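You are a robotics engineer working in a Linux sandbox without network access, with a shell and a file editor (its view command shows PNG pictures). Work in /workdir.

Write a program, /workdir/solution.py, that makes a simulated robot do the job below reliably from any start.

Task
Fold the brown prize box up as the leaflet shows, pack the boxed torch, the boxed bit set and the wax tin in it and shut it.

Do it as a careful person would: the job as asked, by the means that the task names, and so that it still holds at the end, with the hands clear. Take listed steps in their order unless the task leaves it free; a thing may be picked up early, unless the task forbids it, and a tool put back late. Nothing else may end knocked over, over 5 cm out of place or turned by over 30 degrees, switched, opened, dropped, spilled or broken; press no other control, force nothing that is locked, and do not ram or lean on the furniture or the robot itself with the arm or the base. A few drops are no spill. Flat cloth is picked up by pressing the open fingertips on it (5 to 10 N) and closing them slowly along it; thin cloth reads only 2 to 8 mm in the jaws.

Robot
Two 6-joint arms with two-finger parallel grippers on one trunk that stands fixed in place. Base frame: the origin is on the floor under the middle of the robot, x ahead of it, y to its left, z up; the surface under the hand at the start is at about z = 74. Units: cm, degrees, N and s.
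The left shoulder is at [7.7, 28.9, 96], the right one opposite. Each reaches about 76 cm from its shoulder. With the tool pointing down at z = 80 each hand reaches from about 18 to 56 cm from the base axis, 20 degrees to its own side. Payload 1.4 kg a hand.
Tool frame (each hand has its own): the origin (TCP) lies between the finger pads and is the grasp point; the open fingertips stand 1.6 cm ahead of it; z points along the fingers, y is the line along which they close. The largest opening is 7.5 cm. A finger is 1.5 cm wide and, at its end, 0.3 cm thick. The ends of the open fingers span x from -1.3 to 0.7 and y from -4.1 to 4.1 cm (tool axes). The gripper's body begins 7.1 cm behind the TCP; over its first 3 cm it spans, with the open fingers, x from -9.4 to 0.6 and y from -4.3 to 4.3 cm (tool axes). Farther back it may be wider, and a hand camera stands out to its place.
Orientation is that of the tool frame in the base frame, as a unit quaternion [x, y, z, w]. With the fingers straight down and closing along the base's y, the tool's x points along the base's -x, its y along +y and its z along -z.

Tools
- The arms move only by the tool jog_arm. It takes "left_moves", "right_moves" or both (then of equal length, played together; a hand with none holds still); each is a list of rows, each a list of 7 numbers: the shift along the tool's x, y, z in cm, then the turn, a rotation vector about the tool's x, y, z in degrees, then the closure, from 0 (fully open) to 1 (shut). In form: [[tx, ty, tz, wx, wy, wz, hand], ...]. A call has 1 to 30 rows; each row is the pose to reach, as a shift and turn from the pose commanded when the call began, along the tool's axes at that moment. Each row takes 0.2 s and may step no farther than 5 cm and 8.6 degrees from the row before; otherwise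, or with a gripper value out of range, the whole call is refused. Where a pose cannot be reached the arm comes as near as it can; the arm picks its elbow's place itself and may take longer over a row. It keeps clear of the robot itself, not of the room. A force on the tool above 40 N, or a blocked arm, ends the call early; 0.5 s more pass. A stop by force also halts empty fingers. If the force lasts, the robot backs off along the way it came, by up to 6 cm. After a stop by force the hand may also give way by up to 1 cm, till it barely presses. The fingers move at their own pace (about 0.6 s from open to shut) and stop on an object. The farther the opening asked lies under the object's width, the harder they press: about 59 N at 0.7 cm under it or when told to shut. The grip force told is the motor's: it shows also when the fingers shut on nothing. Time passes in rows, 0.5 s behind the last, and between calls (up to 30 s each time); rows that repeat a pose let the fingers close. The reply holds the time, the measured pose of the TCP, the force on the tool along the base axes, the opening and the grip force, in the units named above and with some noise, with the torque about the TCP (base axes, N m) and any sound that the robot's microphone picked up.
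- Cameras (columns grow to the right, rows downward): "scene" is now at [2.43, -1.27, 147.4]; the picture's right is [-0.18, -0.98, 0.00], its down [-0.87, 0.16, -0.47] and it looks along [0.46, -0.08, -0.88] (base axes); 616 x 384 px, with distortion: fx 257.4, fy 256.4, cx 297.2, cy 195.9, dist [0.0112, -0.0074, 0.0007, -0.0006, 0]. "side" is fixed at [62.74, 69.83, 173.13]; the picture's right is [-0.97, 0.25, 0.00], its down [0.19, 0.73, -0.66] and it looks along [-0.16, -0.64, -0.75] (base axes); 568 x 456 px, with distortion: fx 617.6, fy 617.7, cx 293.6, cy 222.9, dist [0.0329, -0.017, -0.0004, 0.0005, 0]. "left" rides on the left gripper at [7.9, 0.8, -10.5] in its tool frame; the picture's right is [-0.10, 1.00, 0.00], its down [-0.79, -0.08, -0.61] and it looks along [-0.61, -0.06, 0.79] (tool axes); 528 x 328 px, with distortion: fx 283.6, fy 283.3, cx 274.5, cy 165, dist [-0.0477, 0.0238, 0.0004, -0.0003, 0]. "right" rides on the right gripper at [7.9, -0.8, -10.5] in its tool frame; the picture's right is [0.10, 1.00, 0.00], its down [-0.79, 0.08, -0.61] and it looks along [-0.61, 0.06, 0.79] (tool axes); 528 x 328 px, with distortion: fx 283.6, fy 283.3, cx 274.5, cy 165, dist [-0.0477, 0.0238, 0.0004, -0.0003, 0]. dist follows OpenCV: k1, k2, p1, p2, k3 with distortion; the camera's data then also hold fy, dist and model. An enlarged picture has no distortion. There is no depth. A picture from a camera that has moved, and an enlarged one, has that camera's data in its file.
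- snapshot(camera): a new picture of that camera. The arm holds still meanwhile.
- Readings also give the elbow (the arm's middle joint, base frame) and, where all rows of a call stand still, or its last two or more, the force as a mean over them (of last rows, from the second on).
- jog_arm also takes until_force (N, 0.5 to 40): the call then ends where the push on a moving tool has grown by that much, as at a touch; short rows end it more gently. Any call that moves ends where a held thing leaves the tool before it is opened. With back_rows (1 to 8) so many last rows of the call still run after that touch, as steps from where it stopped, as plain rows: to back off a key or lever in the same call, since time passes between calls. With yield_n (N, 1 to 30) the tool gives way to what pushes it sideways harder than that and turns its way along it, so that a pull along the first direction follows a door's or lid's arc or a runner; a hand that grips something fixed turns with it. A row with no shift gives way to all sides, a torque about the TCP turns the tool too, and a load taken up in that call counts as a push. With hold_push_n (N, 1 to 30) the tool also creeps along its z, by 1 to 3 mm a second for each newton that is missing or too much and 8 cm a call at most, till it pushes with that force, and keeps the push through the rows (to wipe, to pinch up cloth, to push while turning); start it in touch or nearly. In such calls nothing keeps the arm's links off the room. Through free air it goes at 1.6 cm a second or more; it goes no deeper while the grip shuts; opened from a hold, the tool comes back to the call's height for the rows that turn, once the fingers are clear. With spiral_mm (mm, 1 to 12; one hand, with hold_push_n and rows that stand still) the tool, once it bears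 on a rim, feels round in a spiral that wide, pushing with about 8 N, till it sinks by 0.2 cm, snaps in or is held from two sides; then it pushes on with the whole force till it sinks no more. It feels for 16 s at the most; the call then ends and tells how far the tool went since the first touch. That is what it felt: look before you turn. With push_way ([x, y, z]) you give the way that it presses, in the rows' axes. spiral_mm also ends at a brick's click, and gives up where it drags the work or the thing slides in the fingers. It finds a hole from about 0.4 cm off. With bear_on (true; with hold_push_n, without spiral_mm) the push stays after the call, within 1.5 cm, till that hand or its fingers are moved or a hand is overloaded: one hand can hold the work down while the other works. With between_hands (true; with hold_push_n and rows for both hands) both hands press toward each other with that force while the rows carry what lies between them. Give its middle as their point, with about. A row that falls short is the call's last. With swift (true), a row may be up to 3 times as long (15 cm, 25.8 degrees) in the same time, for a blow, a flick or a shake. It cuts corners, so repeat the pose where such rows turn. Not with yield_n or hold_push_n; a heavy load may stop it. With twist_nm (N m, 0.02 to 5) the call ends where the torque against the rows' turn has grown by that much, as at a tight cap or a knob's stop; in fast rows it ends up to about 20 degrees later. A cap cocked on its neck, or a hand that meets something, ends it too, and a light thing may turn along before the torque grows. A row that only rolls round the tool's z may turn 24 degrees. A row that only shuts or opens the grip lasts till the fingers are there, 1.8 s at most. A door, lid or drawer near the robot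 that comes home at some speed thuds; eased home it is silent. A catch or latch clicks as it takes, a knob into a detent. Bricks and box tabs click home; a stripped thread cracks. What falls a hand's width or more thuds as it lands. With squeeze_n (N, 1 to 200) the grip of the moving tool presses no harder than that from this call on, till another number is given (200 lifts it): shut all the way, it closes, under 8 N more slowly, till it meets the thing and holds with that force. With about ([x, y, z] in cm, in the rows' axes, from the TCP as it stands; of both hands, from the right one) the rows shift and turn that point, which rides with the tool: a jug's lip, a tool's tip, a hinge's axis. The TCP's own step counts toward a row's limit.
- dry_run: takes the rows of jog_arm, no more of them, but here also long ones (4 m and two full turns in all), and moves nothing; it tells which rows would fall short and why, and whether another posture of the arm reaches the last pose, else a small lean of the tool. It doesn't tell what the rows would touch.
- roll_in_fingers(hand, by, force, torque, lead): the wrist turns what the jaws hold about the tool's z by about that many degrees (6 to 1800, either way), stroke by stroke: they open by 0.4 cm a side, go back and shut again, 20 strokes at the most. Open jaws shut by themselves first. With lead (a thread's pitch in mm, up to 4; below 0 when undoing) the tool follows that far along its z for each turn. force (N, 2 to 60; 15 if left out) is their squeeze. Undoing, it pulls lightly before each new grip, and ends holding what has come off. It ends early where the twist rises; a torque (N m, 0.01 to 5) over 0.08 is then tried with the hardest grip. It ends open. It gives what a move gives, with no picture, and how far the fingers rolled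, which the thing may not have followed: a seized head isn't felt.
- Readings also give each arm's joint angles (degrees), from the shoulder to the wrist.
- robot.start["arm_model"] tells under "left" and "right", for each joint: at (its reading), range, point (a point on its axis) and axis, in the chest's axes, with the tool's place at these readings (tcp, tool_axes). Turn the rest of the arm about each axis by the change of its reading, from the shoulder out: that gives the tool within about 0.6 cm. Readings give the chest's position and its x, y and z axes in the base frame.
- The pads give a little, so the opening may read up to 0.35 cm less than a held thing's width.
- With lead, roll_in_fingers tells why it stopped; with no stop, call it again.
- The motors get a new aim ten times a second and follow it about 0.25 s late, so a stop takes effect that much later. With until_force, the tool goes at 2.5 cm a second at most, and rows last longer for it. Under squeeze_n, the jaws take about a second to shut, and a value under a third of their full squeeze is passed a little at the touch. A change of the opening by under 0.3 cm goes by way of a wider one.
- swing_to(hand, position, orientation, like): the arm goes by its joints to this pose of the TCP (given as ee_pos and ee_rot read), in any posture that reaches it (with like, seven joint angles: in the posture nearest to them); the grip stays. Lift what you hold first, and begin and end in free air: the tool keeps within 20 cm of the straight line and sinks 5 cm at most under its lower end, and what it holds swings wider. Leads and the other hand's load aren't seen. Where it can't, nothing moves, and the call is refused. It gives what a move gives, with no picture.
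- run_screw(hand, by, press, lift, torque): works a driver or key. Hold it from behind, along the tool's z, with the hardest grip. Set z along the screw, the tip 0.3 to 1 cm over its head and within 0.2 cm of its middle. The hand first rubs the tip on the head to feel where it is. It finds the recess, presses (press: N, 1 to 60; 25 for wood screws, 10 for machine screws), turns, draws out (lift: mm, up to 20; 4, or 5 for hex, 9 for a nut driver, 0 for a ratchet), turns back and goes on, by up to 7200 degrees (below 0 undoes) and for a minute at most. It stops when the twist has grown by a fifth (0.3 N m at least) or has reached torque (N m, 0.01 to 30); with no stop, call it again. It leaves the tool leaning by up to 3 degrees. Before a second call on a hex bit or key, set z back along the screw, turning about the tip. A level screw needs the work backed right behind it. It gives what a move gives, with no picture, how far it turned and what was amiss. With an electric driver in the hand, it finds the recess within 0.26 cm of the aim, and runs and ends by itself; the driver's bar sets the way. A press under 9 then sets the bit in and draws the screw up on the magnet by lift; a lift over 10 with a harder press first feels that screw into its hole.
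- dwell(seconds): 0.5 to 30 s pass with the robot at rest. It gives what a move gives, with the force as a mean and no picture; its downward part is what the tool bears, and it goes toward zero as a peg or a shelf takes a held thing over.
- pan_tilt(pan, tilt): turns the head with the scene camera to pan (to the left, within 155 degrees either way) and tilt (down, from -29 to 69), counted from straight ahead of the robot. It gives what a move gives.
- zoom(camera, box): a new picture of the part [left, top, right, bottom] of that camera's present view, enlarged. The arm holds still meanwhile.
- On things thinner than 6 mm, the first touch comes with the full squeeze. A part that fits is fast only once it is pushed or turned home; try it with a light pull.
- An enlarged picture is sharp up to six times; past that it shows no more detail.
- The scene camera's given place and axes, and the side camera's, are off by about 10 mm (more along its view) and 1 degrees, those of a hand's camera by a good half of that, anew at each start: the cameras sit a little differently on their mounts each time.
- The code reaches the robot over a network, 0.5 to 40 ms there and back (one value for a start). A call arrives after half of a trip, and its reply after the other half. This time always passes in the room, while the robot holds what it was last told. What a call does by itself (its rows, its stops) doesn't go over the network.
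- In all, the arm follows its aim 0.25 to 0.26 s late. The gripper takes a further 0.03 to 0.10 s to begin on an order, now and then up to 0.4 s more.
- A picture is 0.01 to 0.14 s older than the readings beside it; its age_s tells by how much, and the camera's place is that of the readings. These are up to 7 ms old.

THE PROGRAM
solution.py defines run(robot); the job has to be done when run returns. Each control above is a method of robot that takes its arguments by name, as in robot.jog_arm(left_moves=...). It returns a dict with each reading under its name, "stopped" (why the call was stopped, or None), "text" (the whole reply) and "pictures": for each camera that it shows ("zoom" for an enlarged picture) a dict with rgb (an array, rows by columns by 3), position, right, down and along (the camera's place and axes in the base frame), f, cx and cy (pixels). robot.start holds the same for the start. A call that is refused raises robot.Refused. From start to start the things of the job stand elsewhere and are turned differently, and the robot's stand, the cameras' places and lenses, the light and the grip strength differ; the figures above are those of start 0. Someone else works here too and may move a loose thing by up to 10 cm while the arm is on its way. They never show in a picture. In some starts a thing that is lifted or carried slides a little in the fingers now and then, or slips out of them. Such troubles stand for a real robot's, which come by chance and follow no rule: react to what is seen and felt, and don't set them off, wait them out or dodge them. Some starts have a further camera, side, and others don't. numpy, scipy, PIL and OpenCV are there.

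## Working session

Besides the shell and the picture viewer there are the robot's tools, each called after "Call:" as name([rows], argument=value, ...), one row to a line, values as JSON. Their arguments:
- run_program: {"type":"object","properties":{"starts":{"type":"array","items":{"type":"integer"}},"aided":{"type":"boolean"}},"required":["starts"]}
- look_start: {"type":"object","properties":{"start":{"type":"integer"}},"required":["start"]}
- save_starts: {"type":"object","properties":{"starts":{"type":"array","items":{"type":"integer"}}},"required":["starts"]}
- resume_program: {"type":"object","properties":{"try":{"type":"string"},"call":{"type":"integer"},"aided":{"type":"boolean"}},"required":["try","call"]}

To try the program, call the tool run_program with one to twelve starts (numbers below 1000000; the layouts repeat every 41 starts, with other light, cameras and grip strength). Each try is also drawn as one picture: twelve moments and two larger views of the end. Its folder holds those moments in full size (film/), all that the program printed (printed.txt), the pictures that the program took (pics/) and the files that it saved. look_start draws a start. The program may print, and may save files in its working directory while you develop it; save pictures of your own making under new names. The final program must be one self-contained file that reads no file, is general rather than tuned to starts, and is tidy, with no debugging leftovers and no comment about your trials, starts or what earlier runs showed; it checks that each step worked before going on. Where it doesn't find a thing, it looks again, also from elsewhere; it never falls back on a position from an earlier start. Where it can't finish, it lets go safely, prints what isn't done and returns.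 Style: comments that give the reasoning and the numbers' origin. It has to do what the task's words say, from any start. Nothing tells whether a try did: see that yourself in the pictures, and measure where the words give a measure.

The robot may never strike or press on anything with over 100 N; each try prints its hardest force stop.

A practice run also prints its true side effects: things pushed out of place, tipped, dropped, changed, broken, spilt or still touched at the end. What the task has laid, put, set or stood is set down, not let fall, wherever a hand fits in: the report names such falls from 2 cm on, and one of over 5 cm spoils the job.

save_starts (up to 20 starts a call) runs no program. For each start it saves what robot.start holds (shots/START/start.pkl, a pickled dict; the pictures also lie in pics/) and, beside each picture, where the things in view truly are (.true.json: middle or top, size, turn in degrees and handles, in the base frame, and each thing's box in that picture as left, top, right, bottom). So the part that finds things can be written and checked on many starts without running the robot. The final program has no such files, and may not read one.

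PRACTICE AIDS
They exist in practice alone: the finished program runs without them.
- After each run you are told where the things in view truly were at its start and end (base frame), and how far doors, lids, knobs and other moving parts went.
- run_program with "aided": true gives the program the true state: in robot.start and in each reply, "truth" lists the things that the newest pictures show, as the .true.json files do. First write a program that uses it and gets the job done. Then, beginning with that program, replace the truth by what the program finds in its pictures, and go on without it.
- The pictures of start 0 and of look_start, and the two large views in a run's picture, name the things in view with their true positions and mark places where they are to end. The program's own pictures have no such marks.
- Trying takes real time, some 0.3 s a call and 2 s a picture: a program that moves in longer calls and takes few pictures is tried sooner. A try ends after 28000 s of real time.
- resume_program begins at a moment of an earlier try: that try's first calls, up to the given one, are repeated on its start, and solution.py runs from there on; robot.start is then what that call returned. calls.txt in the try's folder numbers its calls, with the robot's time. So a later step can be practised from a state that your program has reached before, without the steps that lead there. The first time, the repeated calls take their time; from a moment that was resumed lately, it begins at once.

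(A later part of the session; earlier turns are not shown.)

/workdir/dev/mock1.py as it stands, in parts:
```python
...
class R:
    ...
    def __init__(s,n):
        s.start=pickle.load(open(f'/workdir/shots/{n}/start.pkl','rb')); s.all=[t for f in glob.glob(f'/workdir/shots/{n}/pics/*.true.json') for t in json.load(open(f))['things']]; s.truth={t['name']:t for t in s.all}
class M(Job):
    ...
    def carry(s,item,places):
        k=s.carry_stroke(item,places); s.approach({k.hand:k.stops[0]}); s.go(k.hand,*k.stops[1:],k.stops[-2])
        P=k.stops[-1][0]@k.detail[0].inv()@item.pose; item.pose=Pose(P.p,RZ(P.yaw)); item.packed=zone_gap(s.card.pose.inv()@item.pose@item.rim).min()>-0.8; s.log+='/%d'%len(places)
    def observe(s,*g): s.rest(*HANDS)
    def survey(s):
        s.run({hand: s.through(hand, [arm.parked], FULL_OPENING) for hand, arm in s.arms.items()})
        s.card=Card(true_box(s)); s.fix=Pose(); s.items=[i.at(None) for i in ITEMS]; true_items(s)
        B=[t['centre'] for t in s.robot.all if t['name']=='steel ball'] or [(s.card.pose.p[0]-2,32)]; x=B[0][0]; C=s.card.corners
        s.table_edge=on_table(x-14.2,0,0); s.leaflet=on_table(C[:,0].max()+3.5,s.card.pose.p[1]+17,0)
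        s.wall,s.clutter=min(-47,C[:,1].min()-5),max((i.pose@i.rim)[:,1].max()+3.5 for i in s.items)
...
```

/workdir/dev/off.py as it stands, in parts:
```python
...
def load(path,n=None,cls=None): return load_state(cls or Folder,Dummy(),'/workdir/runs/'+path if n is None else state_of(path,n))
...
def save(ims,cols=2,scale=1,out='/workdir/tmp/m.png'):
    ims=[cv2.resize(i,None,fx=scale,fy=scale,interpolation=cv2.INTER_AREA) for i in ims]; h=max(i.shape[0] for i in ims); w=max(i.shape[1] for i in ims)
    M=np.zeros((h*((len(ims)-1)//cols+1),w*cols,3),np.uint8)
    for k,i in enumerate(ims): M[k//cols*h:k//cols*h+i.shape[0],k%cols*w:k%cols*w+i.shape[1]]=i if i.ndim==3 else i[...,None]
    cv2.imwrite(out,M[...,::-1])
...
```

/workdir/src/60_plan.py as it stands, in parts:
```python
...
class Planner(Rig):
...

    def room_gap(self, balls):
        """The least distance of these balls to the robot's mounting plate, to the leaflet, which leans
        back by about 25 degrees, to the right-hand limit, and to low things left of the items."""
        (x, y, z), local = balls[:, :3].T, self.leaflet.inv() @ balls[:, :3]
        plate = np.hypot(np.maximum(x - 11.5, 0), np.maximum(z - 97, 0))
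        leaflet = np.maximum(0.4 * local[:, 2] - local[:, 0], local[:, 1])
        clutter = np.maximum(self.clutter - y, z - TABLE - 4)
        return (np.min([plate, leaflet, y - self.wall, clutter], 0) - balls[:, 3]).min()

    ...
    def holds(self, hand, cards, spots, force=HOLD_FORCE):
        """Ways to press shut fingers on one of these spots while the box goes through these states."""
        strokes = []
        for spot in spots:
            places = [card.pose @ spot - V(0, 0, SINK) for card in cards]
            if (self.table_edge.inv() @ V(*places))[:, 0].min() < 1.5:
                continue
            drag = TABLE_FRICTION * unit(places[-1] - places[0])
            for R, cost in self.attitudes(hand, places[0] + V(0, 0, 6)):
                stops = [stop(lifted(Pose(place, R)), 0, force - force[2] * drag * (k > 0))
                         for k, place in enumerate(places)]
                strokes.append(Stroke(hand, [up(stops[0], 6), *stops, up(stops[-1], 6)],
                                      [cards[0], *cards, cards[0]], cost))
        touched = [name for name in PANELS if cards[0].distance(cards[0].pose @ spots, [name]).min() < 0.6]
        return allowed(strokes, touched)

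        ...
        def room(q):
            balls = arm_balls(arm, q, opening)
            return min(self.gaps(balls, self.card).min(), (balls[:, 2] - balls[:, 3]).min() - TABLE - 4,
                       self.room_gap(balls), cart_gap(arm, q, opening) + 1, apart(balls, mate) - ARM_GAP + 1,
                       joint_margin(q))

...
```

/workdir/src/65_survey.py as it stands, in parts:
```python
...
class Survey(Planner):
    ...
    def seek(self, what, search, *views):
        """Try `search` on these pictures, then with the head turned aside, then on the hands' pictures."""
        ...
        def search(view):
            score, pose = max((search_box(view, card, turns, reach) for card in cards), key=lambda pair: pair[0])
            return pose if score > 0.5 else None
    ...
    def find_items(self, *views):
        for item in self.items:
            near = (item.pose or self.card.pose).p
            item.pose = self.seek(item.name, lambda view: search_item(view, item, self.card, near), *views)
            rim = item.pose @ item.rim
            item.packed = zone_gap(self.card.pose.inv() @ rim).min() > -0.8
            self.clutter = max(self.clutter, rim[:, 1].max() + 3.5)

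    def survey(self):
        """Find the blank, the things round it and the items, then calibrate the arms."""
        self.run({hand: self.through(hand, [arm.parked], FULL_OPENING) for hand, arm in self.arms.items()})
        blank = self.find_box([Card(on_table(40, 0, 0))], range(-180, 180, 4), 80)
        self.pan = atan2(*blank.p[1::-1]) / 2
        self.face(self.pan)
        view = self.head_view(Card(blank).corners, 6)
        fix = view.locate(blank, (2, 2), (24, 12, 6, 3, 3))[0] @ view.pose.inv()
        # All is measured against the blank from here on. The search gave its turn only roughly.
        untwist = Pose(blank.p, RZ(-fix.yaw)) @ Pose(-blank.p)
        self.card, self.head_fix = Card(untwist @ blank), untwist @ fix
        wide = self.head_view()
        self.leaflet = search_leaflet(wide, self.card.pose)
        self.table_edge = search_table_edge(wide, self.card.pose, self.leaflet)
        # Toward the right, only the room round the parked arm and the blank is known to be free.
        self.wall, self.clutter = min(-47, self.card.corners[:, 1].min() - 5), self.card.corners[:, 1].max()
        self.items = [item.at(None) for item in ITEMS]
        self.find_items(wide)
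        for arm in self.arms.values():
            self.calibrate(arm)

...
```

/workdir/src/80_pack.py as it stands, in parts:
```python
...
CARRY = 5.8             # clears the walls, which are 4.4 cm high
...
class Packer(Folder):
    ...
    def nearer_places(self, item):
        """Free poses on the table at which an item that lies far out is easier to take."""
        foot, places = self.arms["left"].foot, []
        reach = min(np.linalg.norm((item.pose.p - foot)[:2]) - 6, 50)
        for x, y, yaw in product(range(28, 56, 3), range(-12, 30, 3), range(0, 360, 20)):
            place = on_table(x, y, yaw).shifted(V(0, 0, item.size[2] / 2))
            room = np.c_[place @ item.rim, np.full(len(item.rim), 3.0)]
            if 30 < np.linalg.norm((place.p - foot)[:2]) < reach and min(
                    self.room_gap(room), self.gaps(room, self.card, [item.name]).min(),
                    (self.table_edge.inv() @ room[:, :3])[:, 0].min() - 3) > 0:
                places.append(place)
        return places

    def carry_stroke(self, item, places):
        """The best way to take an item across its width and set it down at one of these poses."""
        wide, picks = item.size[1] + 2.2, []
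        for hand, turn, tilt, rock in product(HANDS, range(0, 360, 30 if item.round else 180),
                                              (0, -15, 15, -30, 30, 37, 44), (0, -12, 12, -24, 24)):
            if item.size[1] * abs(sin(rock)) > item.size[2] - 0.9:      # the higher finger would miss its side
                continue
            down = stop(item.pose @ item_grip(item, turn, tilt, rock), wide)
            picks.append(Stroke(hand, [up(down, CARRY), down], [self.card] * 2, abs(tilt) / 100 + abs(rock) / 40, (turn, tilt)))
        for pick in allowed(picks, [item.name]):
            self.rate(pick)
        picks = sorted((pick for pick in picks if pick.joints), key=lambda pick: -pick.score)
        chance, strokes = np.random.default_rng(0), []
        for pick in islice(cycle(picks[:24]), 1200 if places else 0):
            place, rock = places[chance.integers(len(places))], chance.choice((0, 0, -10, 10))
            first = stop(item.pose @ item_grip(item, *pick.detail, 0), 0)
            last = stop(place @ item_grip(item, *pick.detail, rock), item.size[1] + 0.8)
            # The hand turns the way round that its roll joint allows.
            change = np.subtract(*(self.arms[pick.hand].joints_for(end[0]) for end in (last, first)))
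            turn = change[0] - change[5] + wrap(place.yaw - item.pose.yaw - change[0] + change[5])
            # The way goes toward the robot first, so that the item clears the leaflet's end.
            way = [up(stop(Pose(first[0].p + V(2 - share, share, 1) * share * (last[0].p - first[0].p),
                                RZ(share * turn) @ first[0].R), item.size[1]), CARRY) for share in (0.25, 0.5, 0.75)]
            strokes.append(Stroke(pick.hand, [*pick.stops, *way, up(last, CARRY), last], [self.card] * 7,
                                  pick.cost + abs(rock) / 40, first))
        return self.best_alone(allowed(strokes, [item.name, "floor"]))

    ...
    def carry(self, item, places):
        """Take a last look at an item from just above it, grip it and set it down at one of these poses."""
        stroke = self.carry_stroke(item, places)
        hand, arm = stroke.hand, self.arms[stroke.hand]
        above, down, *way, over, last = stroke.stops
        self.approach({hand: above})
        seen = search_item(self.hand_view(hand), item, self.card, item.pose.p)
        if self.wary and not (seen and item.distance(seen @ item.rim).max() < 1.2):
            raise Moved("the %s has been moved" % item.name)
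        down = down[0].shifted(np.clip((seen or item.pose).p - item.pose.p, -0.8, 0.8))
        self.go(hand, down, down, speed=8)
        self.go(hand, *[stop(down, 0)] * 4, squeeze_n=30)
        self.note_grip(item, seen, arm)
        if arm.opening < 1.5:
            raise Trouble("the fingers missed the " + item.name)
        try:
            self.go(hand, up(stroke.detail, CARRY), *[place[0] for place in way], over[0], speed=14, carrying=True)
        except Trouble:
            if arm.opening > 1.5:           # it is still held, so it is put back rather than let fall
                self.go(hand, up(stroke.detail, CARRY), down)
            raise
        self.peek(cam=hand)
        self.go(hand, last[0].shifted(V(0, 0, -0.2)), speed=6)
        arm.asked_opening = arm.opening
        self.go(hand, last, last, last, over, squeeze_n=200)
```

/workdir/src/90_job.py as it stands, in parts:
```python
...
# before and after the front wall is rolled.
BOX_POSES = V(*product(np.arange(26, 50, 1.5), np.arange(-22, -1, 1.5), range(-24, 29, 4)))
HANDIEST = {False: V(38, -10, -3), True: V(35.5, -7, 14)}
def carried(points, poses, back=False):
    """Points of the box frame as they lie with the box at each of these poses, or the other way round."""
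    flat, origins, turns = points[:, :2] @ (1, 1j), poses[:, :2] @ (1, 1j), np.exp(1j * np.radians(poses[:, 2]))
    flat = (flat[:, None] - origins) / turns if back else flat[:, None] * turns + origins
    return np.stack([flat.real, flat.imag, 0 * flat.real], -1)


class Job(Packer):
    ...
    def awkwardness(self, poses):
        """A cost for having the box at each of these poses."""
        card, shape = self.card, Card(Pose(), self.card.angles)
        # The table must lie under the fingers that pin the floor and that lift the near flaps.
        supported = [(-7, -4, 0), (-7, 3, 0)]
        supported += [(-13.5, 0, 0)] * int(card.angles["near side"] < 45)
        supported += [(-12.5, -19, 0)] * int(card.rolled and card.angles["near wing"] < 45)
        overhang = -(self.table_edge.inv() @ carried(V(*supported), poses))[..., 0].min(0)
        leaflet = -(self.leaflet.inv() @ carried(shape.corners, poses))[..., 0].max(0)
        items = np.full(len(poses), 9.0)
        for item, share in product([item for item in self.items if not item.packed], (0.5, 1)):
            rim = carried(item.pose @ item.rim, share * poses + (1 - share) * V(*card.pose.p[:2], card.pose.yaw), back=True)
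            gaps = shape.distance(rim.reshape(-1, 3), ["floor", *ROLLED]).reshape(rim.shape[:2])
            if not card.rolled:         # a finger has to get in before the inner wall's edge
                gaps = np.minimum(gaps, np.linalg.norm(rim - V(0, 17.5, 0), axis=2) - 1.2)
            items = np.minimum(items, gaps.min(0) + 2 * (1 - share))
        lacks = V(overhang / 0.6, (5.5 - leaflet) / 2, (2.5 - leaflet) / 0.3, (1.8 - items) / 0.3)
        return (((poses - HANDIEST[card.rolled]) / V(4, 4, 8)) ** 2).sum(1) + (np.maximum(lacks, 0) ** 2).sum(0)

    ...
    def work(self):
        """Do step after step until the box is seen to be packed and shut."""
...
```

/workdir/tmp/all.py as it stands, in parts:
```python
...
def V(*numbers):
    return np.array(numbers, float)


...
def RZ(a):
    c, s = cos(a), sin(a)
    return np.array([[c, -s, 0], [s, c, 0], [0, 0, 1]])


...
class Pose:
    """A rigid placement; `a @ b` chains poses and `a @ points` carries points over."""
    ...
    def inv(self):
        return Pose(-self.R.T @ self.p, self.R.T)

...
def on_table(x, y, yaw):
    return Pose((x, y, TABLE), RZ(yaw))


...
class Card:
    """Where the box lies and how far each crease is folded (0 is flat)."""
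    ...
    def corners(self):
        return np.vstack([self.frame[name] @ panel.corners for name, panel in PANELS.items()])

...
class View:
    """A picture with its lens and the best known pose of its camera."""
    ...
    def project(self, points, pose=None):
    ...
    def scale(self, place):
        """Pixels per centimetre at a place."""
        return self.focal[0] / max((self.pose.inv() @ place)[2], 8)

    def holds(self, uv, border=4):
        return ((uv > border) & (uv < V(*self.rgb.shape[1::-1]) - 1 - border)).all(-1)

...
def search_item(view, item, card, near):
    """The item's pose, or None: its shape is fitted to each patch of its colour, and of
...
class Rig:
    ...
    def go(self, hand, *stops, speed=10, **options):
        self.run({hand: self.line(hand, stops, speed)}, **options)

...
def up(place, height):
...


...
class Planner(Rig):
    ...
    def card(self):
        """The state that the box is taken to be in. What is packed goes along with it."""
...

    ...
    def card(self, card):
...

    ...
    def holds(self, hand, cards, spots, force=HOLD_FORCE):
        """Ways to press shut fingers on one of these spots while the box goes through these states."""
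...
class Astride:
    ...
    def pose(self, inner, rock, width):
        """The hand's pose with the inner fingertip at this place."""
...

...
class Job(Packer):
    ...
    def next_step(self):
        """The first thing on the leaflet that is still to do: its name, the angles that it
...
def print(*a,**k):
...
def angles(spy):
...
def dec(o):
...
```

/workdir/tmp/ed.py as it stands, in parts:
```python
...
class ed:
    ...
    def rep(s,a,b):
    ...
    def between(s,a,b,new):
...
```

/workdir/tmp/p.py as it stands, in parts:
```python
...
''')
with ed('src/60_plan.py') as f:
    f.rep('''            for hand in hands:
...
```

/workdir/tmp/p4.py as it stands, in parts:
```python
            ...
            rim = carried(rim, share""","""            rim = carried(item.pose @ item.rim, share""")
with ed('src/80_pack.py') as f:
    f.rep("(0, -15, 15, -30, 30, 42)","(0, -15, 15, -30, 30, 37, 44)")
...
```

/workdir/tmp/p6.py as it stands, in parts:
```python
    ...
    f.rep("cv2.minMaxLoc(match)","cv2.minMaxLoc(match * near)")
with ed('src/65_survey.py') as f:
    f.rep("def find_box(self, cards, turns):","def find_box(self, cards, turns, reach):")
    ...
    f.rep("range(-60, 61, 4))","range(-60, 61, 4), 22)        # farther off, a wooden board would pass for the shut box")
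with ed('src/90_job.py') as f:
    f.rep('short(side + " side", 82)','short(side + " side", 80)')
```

```bash
cd /workdir; cat dev/off.py | head -30; cat > dev/items1.py <<'EOF'
import sys;sys.path.insert(0,'/workdir/dev')
from off import *
def vw(d): return View(dict(rgb=d['rgb'],f=d['focal'][0],fy=d['focal'][1],cx=d['centre'][0]+.5,cy=d['centre'][1]+.5,dist=d['dist']),Pose(d['p'],d['R']))
if __name__=='__main__':
  run=sys.argv[1]; S=pickle.load(open(f'runs/{run}/states.pkl','rb')); ims=[]
  for f in sorted(glob.glob(f'runs/{run}/view_*.pkl')):
    d=pickle.load(open(f,'rb'))
    if not int(sys.argv[2])<=d['n']<=int(sys.argv[3]): continue
    st=dec(S[d['n']]['state']); v=vw(d); it=st['items'][int(sys.argv[4])]; p=search_item(v,it,st['_card'],it.pose.p); t=S[d['n']]['truth'][it.name]
    print(d['n'],d['cam'],p and (p.p[:2].round(1),round(p.yaw%180)),t['centre'][:2],t['yaw']%180)
    if p:
        c=v.project(p.p); h=7*v.scale(p.p); k=120/h; M=np.array([[k,0,120-k*c[0]],[0,k,120-k*c[1]]]); im=cv2.warpAffine(d['rgb'],M,(240,240),flags=cv2.INTER_CUBIC)
        cv2.polylines(im,[((v.project(p@(it.rim+V(0,0,it.size[2]/2)))-c)*k+120).astype(np.int32)],True,(255,255,0),1); ims.append(im)
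  cv2.imwrite('tmp/o.png',np.hstack(ims)[...,::-1])
EOF
OMP_NUM_THREADS=1 python dev/items1.py 087_start22 544 575 1
```

```text
import sys,runpy,pickle,glob,json
src=''.join(open(f).read() for f in sorted(glob.glob('/workdir/src/*.py')))+open('/workdir/dev/harness.py').read()
exec(compile(src,'/workdir/tmp/all.py','exec')); open('/workdir/tmp/all.py','w').write(src)
class Dummy:
    def __init__(s): s._r=s; s.truth={}
def load(path,n=None,cls=None): return load_state(cls or Folder,Dummy(),'/workdir/runs/'+path if n is None else state_of(path,n))
def trace(run,calls,hand):
    S=pickle.load(open(glob.glob(f'/workdir/runs/{run:03d}_*/states.pkl')[0],'rb'))
    for n in calls:
        if n not in S: continue
        j=load_state(Folder,Dummy(),S[n]); a=j.arms[hand]; B=j.card.pose.inv(); t=B@a.tip; g=B@a.target
        c=true_card(S[n]['truth'].values()); d=B@j.fix@c.pose
        print(n,'f-',t@V(0,-a.opening/2,0),'f+',t@V(0,a.opening/2,0),'err',t.p-g.p,to_rotvec(t.R@g.R.T).round(1),'o %.2f/%.2f'%(a.opening,a.asked_opening),'F',(B.R@a.felt).round(0),'box',d.p[:2])
from PIL import Image
def pic(f):
    d=json.load(open(f[:-4]+'.json')); d['rgb']=np.array(Image.open(f).convert('RGB')); return d
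def save(ims,cols=2,scale=1,out='/workdir/tmp/m.png'):
    ims=[cv2.resize(i,None,fx=scale,fy=scale,interpolation=cv2.INTER_AREA) for i in ims]; h=max(i.shape[0] for i in ims); w=max(i.shape[1] for i in ims)
    M=np.zeros((h*((len(ims)-1)//cols+1),w*cols,3),np.uint8)
    for k,i in enumerate(ims): M[k//cols*h:k//cols*h+i.shape[0],k%cols*w:k%cols*w+i.shape[1]]=i if i.ndim==3 else i[...,None]
    cv2.imwrite(out,M[...,::-1])
def dots(im,uv,c):
    for u in uv:
        if abs(u).max()<3000: cv2.circle(im,(int(u[0]*8),int(u[1]*8)),8,c,-1,cv2.LINE_AA,3)
546 scene (array([54.7, 16.4]), 132) [55.5, 16.7] 81.0
547 scene (array([55.7, 16.5]), 80) [55.5, 16.7] 81.0
550 scene (array([55.6, 16.3]), 78) [55.5, 16.7] 81.0
551 left (array([55.6, 16.4]), 80) [55.5, 16.7] 81.0
556 scene (array([54.7, 16.4]), 136) [55.5, 16.7] 81.0
557 scene (array([55.7, 16.5]), 80) [55.5, 16.7] 81.0
560 left (array([55.6, 16.4]), 80) [55.5, 16.7] 81.0
567 scene (array([56.2, 16. ]), 166) [57.1, 17.1] 77.0
568 scene (array([57.3, 16.8]), 78) [57.1, 17.1] 77.0
571 scene (array([57.8, 15.3]), 10) [57.1, 17.1] 77.0
572 left (array([57.2, 16.8]), 77) [57.1, 17.1] 77.0
```

View /workdir/tmp/o.png

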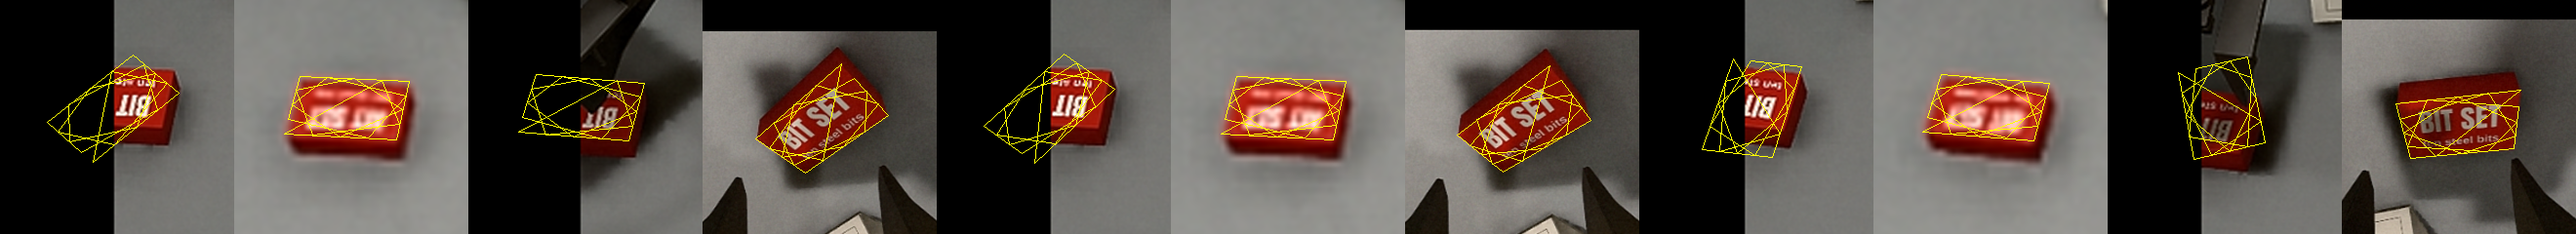

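```bash
cd /workdir && cat > tmp/e.py <<'EOF'
from ed import ed
with ed('src/80_pack.py') as f:
    f.rep('''                                  pick.cost + abs(rock) / 40, first))''','''                                  pick.cost + abs(rock) / 40))''')
    f.rep('self.go(hand, up(stroke.detail, CARRY), *[place[0] for place in way], over[0], speed=14, carrying=True)',
          'self.go(hand, *[place[0] for place in (above, *way, over)], speed=14, carrying=True)')
    f.rep('self.go(hand, up(stroke.detail, CARRY), down)','self.go(hand, above[0], down)')
with ed('src/65_survey.py') as f:
    f.rep('''        for item in self.items:
            near = (item.pose or self.card.pose).p
            item.pose = self.seek(item.name, lambda view: search_item(view, item, self.card, near), *views)
''','''        def search(view):           # of an item that the picture's border cuts, the turn can't be told
            pose = search_item(view, item, self.card, (item.pose or self.card.pose).p)
            return pose if pose and view.holds(view.project(pose @ item.rim), view.scale(pose.p)).all() else None

        for item in self.items:
            item.pose = self.seek(item.name, search, *views)
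''')
with ed('dev/mock1.py') as f:
    f.rep("k.detail[0].inv()","k.stops[1][0].inv()")
    f.rep("s.go(k.hand,*k.stops[1:],k.stops[-2])","s.go(k.hand,k.stops[1],k.stops[0],*k.stops[2:],k.stops[-2])")
    f.rep("item.pose=Pose(P.p,RZ(P.yaw))","item.pose=Pose((*P.p[:2],item.pose.p[2]),RZ(P.yaw))")
EOF
PYTHONPATH=tmp python tmp/e.py; cut -c1-170 runs/087_start21/log.txt | head -12; ls runs/087_start21/film | head -20; python mont.py tmp/o.png 2 1 $(ls runs/087_start21/film/* | sed -n '1p;3p;6p;12p')
```

```text
cal left 122/0.7 158/0.8 141/0.6 122/0.3 95/0.5 68/2.5 52/19.9 92/0.6 84/0.4 69/0.3 101/0.8 [-0.4  0.4  1.3  2.7  2.6 -2.4  1.6 -1.5 -0.2]
fit82 fit81 
   => [39 59s] (28.6,-33.4,-15.0) ns=60 fs=90 T (28.6,-33.4,-15.0) ns=0 fs=0 
  >>[56] left hand out of reach, approached as far as the arm can: row 1 (row 1: the arm would meet the other arm; short by 1.8 cm and 2.0 degrees)
  >>[60] left hand out of reach, approached as far as the arm can: row 1 (row 1: the arm would meet the other arm; short by 0.6 cm and 3.0 degrees)
  >>[64] left hand out of reach, approached as far as the arm can: row 1 (row 1: the arm would meet the other arm; short by 1.1 cm and 2.0 degrees)
  >>[68] left hand out of reach, approached as far as the arm can: row 1 (row 1: the arm would meet the other arm; short by 0.8 cm and 2.0 degrees)
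cal left 135/5.0 60/10.9 174/3.4 159/2.8 93/2.5 122/7.4 150/5.9 66/14.8 67/6.7 65/6.4 62/10.3 65/7.4 [ 6.2  0.6  0.6  1.9 -0.7 -7.5 -3.7 -4.3 -0.8]
  >>[72] left hand out of reach, approached as far as the arm can: row 1 (row 1: the arm would meet the other arm; short by 1.8 cm and 2.0 degrees)
  >>[75] left hand out of reach, approached as far as the arm can: row 1 (row 1: the arm would meet the other arm; short by 1.8 cm and 2.0 degrees)
  >>[78] left hand out of reach, approached as far as the arm can: row 1 (row 1: the arm would meet the other arm; short by 1.7 cm and 2.0 degrees)
  >>[81] left hand out of reach, approached as far as the arm can: row 1 (row 1: the arm would meet the other arm; short by 1.1 cm and 1.0 degrees)
00_0s.png
01_6s.png
02_13s.png
03_25s.png
04_38s.png
05_50s.png
06_59s.png
07_67s.png
08_78s.png
09_92s.png
10_103s.png
11_114s.png
```

Call:
save_starts(starts=[20,21,22,23,24,25,26,27,28,29])

```text
shots/20: start.pkl, pics/000_scene.true.json, pics/000_right.true.json, pics/000_left.true.json, pics/000_side.true.json
shots/21: start.pkl, pics/000_scene.true.json, pics/000_right.true.json, pics/000_left.true.json, pics/000_side.true.json
shots/22: start.pkl, pics/000_scene.true.json, pics/000_right.true.json, pics/000_left.true.json, pics/000_side.true.json
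shots/23: start.pkl, pics/000_scene.true.json, pics/000_right.true.json, pics/000_left.true.json, pics/000_side.true.json
shots/24: start.pkl, pics/000_scene.true.json, pics/000_right.true.json, pics/000_left.true.json, pics/000_side.true.json
shots/25: start.pkl, pics/000_scene.true.json, pics/000_right.true.json, pics/000_left.true.json, pics/000_side.true.json
shots/26: start.pkl, pics/000_scene.true.json, pics/000_right.true.json, pics/000_left.true.json, pics/000_side.true.json
shots/27: start.pkl, pics/000_scene.true.json, pics/000_right.true.json, pics/000_left.true.json, pics/000_side.true.json
shots/28: start.pkl, pics/000_scene.true.json, pics/000_right.true.json, pics/000_left.true.json, pics/000_side.true.json
shots/29: start.pkl, pics/000_scene.true.json, pics/000_right.true.json, pics/000_left.true.json, pics/000_side.true.json
```

View /workdir/tmp/o.png

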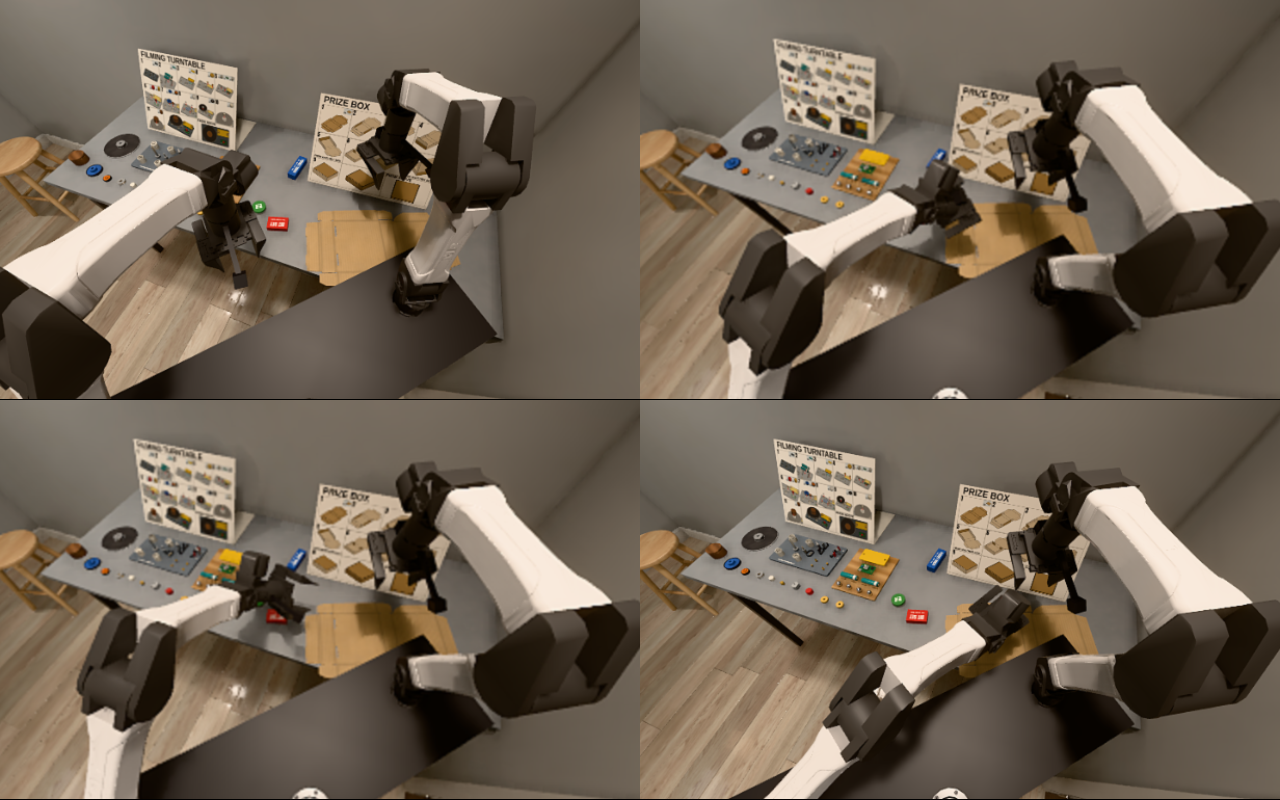

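```bash
cd /workdir && cat > tmp/e.py <<'EOF'
from ed import ed
with ed('src/60_plan.py') as f:
    f.rep('''        (x, y, z), local = balls[:, :3].T, self.leaflet.inv() @ balls[:, :3]
''','''        (x, _, z), local = balls[:, :3].T, self.leaflet.inv() @ balls[:, :3]
        y = self.along_table(balls[:, :3])
''')
    f.rep('''    def room_gap(self, balls):
''','''    def along_table(self, points):
        """How far to the left these points lie, measured along the table's front edge."""
        return (self.table_edge.inv() @ points)[..., 1]

    def inside_edge(self, points):
        """How far behind that edge they lie."""
        return (self.table_edge.inv() @ points)[..., 0]

    def room_gap(self, balls):
''')
    f.rep('(self.table_edge.inv() @ V(*places))[:, 0].min()','self.inside_edge(V(*places)).min()')
with ed('src/65_survey.py') as f:
    f.rep('max(self.clutter, rim[:, 1].max() + 3.5)','max(self.clutter, self.along_table(rim).max() + 3.5)')
    f.rep('''        self.wall, self.clutter = min(-47, self.card.corners[:, 1].min() - 5), self.card.corners[:, 1].max()
''','''        span = self.along_table(self.card.corners)
        self.wall, self.clutter = min(self.along_table(self.arms["right"].foot) - 17, span.min() - 5), span.max()
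''')
with ed('src/80_pack.py') as f:
    f.rep('(self.table_edge.inv() @ room[:, :3])[:, 0].min()','self.inside_edge(room[:, :3]).min()')
with ed('src/90_job.py') as f:
    f.rep('-(self.table_edge.inv() @ carried(V(*supported), poses))[..., 0].min(0)','-self.inside_edge(carried(V(*supported), poses)).min(0)')
    f.rep('''        supported += [(-13.5, 0, 0)] * int(card.angles["near side"] < 45)
''','''        supported += [(-13.5, 0, 0)] * int(card.angles["near side"] < 45)
        supported += [(-2, 18, 0)] * int(card.angles["front wall"] < 15)
''')
with ed('dev/mock1.py') as f:
    f.between("        B=[t['centre'] for t in s.robot.all if t['name']=='steel ball']","if __name__",'''        T=s.robot.truth; B=T.get('steel ball'); C=s.card.corners; L=T.get('box leaflet')
        s.table_edge=on_table(*B['centre'][:2],B['yaw']+90)@Pose((-14.2,0,0)) if B else on_table(*EDGE[s.n])
        s.leaflet=on_table(*L['centre'][:2],L['yaw']+90)@Pose((-8.8,20,0)) if L else on_table(C[:,0].max()+3.5,s.card.pose.p[1]+13,0)
        s.wall,s.clutter=min(s.along_table(s.arms['right'].foot)-17,s.along_table(C).min()-5),max(s.along_table(i.pose@i.rim).max()+3.5 for i in s.items)
EDGE={}
''')
EOF
PYTHONPATH=tmp python tmp/e.py; tail -12 dev/mock1.py | cut -c1-60 | head -7; cat > tmp/q.py <<'EOF'
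import sys;sys.path.insert(0,'/workdir/dev')
from mock1 import *
for n,run in ((9,85),(21,87)):
    r=R(n); print(n,{t['name']:(t['centre'][:2],t.get('yaw')) for t in r.all if 'centre' in t and not t['name'].startswith('brown prize box ')})
    S=pickle.load(open(f'runs/{run:03d}_start{n}/states.pkl','rb')); st=dec(S[sorted(S)[12]]['state']); print([(st[k].p[:2],round(st[k].yaw,1)) for k in('leaflet','table_edge')],st['_card'].pose.p,st['_card'].pose.yaw,r.start['head pan, tilt'])
EOF
python tmp/q.py
```

```text
        T=s.robot.truth; B=T.get('steel ball'); C=s.card.cor
        s.table_edge=on_table(*B['centre'][:2],B['yaw']+90)@
        s.leaflet=on_table(*L['centre'][:2],L['yaw']+90)@Pos
        s.wall,s.clutter=min(s.along_table(s.arms['right'].f
EDGE={}
if __name__=='__main__':
  for n in sys.argv[1:]:
9 {'brown prize box': ([31.5, -35.4], 131.0), 'boxed torch': ([65.2, -20.0], -86.0), 'boxed bit set': ([53.9, -22.5], 162.0), 'wax tin': ([41.9, -9.8], 122.0)}
[(array([ 57.88, -33.39]), np.float64(-50.8)), (array([ 19.3, -22.4]), np.float64(-44.8))] [ 32.5 -35.5  74. ] -48.78926208800611 [-48.9, 61.4]
21 {'brown prize box': ([26.7, -31.7], 155.0), 'boxed torch': ([63.3, -27.1], 128.0), 'boxed bit set': ([44.1, -11.5], 61.0), 'wax tin': ([52.7, -8.2], -16.0), 'box leaflet': ([49.3, -50.0], -133.0)}
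[(array([ 57.94, -28.67]), np.float64(-44.3)), (array([ 18.14, -24.71]), np.float64(-41.3))] [ 27.  -32.5  74. ] -24.329084199700556 [-24.9, 56.5]
```

```bash
cd /workdir && cat > tmp/e.py <<'EOF'
from ed import ed
with ed('dev/mock1.py') as f:
    f.rep("EDGE={}","EDGE={9:(18.3,-22.3,-45),21:(17.8,-23.9,-44)}; LEAF={9:(56.9,-33.3,-50),21:(57.6,-27.9,-44)}")
    f.rep("on_table(*EDGE[s.n])","on_table(*EDGE.get(s.robot.no,(s.card.pose.p[0]-16,0,0)))")
    f.rep("s.leaflet=on_table(*L['centre']","s.leaflet=on_table(*LEAF[s.robot.no]) if s.robot.no in LEAF else on_table(*L['centre']")
    f.rep("        s.start=pickle","        s.no=int(n); s.start=pickle")
with ed('src/90_job.py') as f:
    f.rep('np.arange(-22, -1, 1.5), range(-24, 29, 4)','np.arange(-31, -1, 1.5), range(-48, 29, 4)')
EOF
PYTHONPATH=tmp python tmp/e.py; cat > dev/mock3.py <<'EOF'
import sys;sys.path.insert(0,'/workdir/dev')
from mock1 import *
class P(M):
    def observe(s,*g): super().observe(*g); print(s.log,end='',flush=True); s.log=''
    def drag(s,goal): s.card=Card(goal,s.card.angles)
j=P(R(sys.argv[1])); j.log=''
j.survey(); j.items=[]
try: j.work()
except Trouble as e: print(j.log,'GAVE UP',e)
print(' cpu%.0f'%time.process_time())
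EOF
for n in 9 21; do OMP_NUM_THREADS=1 timeout 500 python dev/mock3.py $n > tmp/m$n.txt 2>&1 & done; wait; tail -c 900 tmp/m9.txt; echo; tail -c 900 tmp/m21.txt
```

```text
 (42,-14,-24) liNSr8 beNSr6 (41,-13,-20) liFSr7 beFSr6 beNFEl10 beFFE!the_hands_ha beFFE!the_hands_ha beFFE!the_hands_ha beFFE!the_hands_ha beFFE!the_hands_ha beFFE!the_hands_ha beFFE!the_hands_ha beFFE!the_hands_ha beFFE!the_hands_ha beFFE!the_hands_ha beFFE!the_hands_ha beFFE!the_hands_ha GAVE UP could not bend the far front ear: the hands have no room to work together
 cpu306

 (44,-14,-32) liNSr8 beNSr6 (40,-13,-24) liFSr8 beFSr6 beNFEl10 beFFE!the_hands_ha beFFE!the_hands_ha beFFE!the_hands_ha beFFE!the_hands_ha beFFE!the_hands_ha beFFE!the_hands_ha beFFE!the_hands_ha beFFE!the_hands_ha beFFE!the_hands_ha beFFE!the_hands_ha beFFE!the_hands_ha beFFE!the_hands_ha GAVE UP could not bend the far front ear: the hands have no room to work together
 cpu304
```

```bash
cd /workdir && cat > dev/map2.py <<'EOF'
"""python dev/map2.py START regex 'gaps' 'alongs' 'yaws' : rehearsal scores in the room frame (gap behind edge, along from robot, yaw to table)"""
import sys;sys.path.insert(0,'/workdir/dev')
from mock1 import *
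class P(M):
    def noted(s,b): s.sc.append('%s%d'%(b[1].hand[0],round(b[0]*10)))
j=P(R(sys.argv[1])); j.log=''; j.survey(); j.items=[]; j.demand=-2; j.wary=False; j.clicked=True
E=j.table_edge@Pose((0,j.along_table(V(0,0,0)),0)); print('clutter',j.clutter-j.along_table(V(0,0,0)),'leaflet',(E.inv()@j.leaflet).p)
if os.environ.get('FREE'): j.clutter=99
rest={h:(a.aim.copy(),) for h,a in j.arms.items()}
while step:=j.next_step():
    what,out,do=step; A=j.card.angles
    if re.search(sys.argv[2],what):
        print(what)
        for yaw in eval(sys.argv[5]):
            row=[]
            for g in eval(sys.argv[3]):
                for y in eval(sys.argv[4]):
                    j.card=Card(E@Pose((g,y,0),RZ(yaw)),A); j.sc=[]; j.rehearsing='shut' not in what
                    for h,a in j.arms.items(): a.aim=a.q=rest[h][0]; a.push=np.zeros(6)
                    try: do()
                    except Ready: pass
                    except Trouble: j.sc.append('-')
                    row.append(''.join(j.sc))
                row.append('|')
            print(' ',yaw,*row,flush=True)
    j.card=Card(E,{**A,**out})
EOF
export OMP_NUM_THREADS=1; python dev/map2.py 9 'far front ear|crease|roll|far back' '(6,10)' '(12,17,22,27)' '(5,15,25,35)' > tmp/m9.txt 2>&1 & python dev/map2.py 9 'near back|wing|flap|lid|back wall' '(6,10)' '(17,22,27,32)' '(15,25,35,45)' > tmp/m21.txt 2>&1; wait; cat tmp/m9.txt tmp/m21.txt
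```

```text
clutter 39.883451080041866 leaflet [35.07 16.69  0.  ]
bend the far front ear
  5 - - - - | - - - - |
  15 - - - - | - - - - |
  25 - - - - | - - - - |
  35 l3 l3 l-1 - | l0 - - - |
crease the inner wall
  5 r1 - - - | r1 r-7 - - |
  15 l3 l4 - - | r2 r-7 - - |
  25 l2 l3 l-3 - | l2 l3 l-3 - |
  35 l2 l1 l2 - | l2 l3 l2 - |
roll the front wall
  5 l7l7 l7l7 l5l7 l2l4 | l7l7 l7l7 l5l7 l2l4 |
  15 l7l7 l8l8 l6l7 l4l7 | l8l7 l7l8 l6l8 l4l8 |
  25 l6l8 l7l8 l6l8 l5l9 | l8l6 l7l8 l6l8 l5l8 |
  35 l6l8 l8l8 l7l9 l5l8 | l6l8 l8l7 l7l8 l6l8 |
bend the far back ear
  5 r4 r4 r4 r4 | r4 r4 r4 r4 |
  15 r4 r4 r4 r4 | r4 r4 r4 r4 |
  25 r4 r4 r4 r4 | r4 r4 r4 r4 |
  35 r4 r4 r4 r4 | r4 r4 r4 r4 |
clutter 39.883451080041866 leaflet [35.07 16.69  0.  ]
bend the near back ear
  15 l8 l8 l8 l8 | l7 l7 l7 l7 |
  25 l4 l8 l8 l8 | r4 l6 l7 l7 |
  35 r4 l6 l6 l6 | r5 r4 r4 l5 |
  45 r5 r5 r5 l6 | r5 r6 r5 r5 |
lift the near wing
  15 - r7 r8 r8 | r7 r8 r8 r8 |
  25 r3 r8 r8 r8 | r9 r8 r8 r8 |
  35 r8 r8 r8 r8 | r8 r8 r8 r8 |
  45 r8 r8 r8 r8 | r8 r8 r8 r8 |
bend the near wing
  15 - r2 r8 r9 | r0 r7 r9 r9 |
  25 - r8 r9 r8 | r7 r9 r8 r7 |
  35 r7 r9 r7 r6 | r9 r7 r7 r6 |
  45 r9 r7 r6 r5 | r7 r7 r5 r4 |
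lift the far wing
  15 r8 r8 r8 r8 | r8 r8 r8 r8 |
  25 r8 r8 r8 r8 | r8 r8 r8 r7 |
  35 r8 r8 r8 r7 | r8 r8 r7 r7 |
  45 r8 r8 r7 r7 | r8 r7 r7 - |
bend the far wing
  15 r9 r9 r9 r9 | r9 r9 r9 r9 |
  25 r9 r9 r9 r8 | r9 r9 r8 r7 |
  35 r9 r9 r8 r8 | r8 r8 r7 r7 |
  45 r9 r8 r7 r5 | r5 r6 r7 - |
lift the lid flap
  15 r6 r8 r8 r8 | r8 r8 r8 r8 |
  25 r8 r8 r8 r8 | r8 r8 r8 r8 |
  35 r8 r8 r8 r8 | r8 r8 r8 r8 |
  45 r8 r8 r8 r8 | r4 r4 r3 r5 |
bend the lid flap
  15 r2 r4 r5 r5 | r3 r5 r5 r5 |
  25 r5 r5 r5 r5 | r4 r5 r5 r5 |
  35 r5 r5 r5 r5 | r4 r4 r4 r4 |
  45 r4 r4 r4 r4 | r2 r2 r2 r3 |
lift the lid
  15 r9 r9 r7 - | r9 r9 r2 - |
  25 r9 r9 r5 r0 | r9 r9 r1 r0 |
  35 r7 r8 r5 r0 | r5 r7 r0 r-1 |
  45 r6 r6 r8 r2 | r7 r6 r8 r1 |
raise the back wall
  15 r9 r9 r9 r9 | r9 r9 r9 r9 |
  25 r9 r9 r9 r9 | r9 r9 r9 r9 |
  35 r8 r8 r9 r9 | r7 r9 r9 r9 |
  45 r5 r5 r8 r9 | r4 r4 r7 r8 |
shut the lid
  15 - - - - | - - - - |
  25 - - - - | - - - - |
  35 r-7r8l7r8 r-9r9l7r8 - - | - - - - |
  45 r-1r9l6r8 r-3r9l6r8 r-6r9l6r8 - | r-8r8l6r8 - - - |
```

```bash
cd /workdir && cat > tmp/q.py <<'EOF'
import sys;sys.path.insert(0,'/workdir/dev')
from items1 import *
ims=[]
for run in ('085_start9','087_start21'):
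    fs=sorted(glob.glob(f'runs/{run}/view_*.pkl')); d=pickle.load(open(fs[3],'rb')); v=vw(d); im=np.clip(d['rgb']*1.4,0,255).astype(np.uint8)
    for body in (V(*product((-10,11.5),(-44,44),[96])),V(*product((1.5,10.5),(-34.5,-25.5),(96,103)))):
        cv2.polylines(im,[cv2.convexHull(v.project(body).astype(np.int32))],True,(0,255,0),1)
    ims.append(im[130:,200:])
save(ims,2,1.4,'tmp/o.png')
EOF
python tmp/q.py; OMP_NUM_THREADS=1 python dev/map2.py 9 'shut' '(5,7,9)' '(12,16,20,24)' '(45,53,61)'
```

```text
clutter 39.883451080041866 leaflet [35.07 16.69  0.  ]
shut the lid
  45 r0r8l6r8 r-1r8l6r8 r-2r9l6r8 r-5r9l6r8 | r0r8l6r7 r-1r9l6r8 r-2r9l6r8 r-4r9l6r8 | r-2r8l6r8 r-3r9l6r8 r-6r9l6r8 - |
  53 r5r9l5r8 r6r9l6r8 r4r9l6r8 r3r9l6r8 | r6r8l6r8 r3r8l6r8 r2r8l6r8 r0r8l7r8 | r6r4l5r8 r3r5l6r8 r1r8l6r8 r-1r8l6r8 |
  61 r6- r6- r6- r6- | r6r4l0r2 r6r4l6r8 r5r8l6r8 r3r8l6r8 | r6r-2l-1r2 r6r-1l5r8 r6r4l6r8 r3r5l6r8 |
```

View /workdir/tmp/o.png

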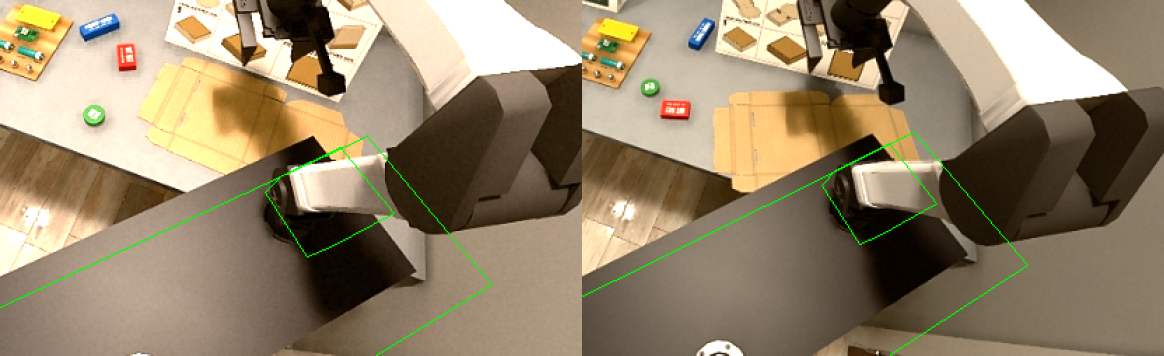

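```bash
cd /workdir && ls && wc -l src/*.py && cat build.sh && ls runs 2>/dev/null | tail -5
```

```text
build.sh
dev
last.sh
mont.py
pics
pk.sh
runs
shots
solution.py
src
start0
tmp
   146 src/10_geom.py
   180 src/20_arm.py
   128 src/25_card.py
   143 src/30_vision.py
   194 src/35_track.py
   229 src/40_rig.py
   288 src/60_plan.py
   166 src/65_survey.py
   590 src/70_fold.py
   115 src/80_pack.py
   167 src/90_job.py
  2346 total
#!/bin/bash
# usage: build.sh [dev script]   (no argument: final program)
cd /workdir
if [ -z "$1" ]; then cat src/*.py | grep -vE '^\s*self\.(note[a-z_]*|peek)\(' > solution.py; else cat src/*.py dev/harness.py $1 > solution.py; fi
087_start25
087_start26
087_start27
087_start28
087_start29
```

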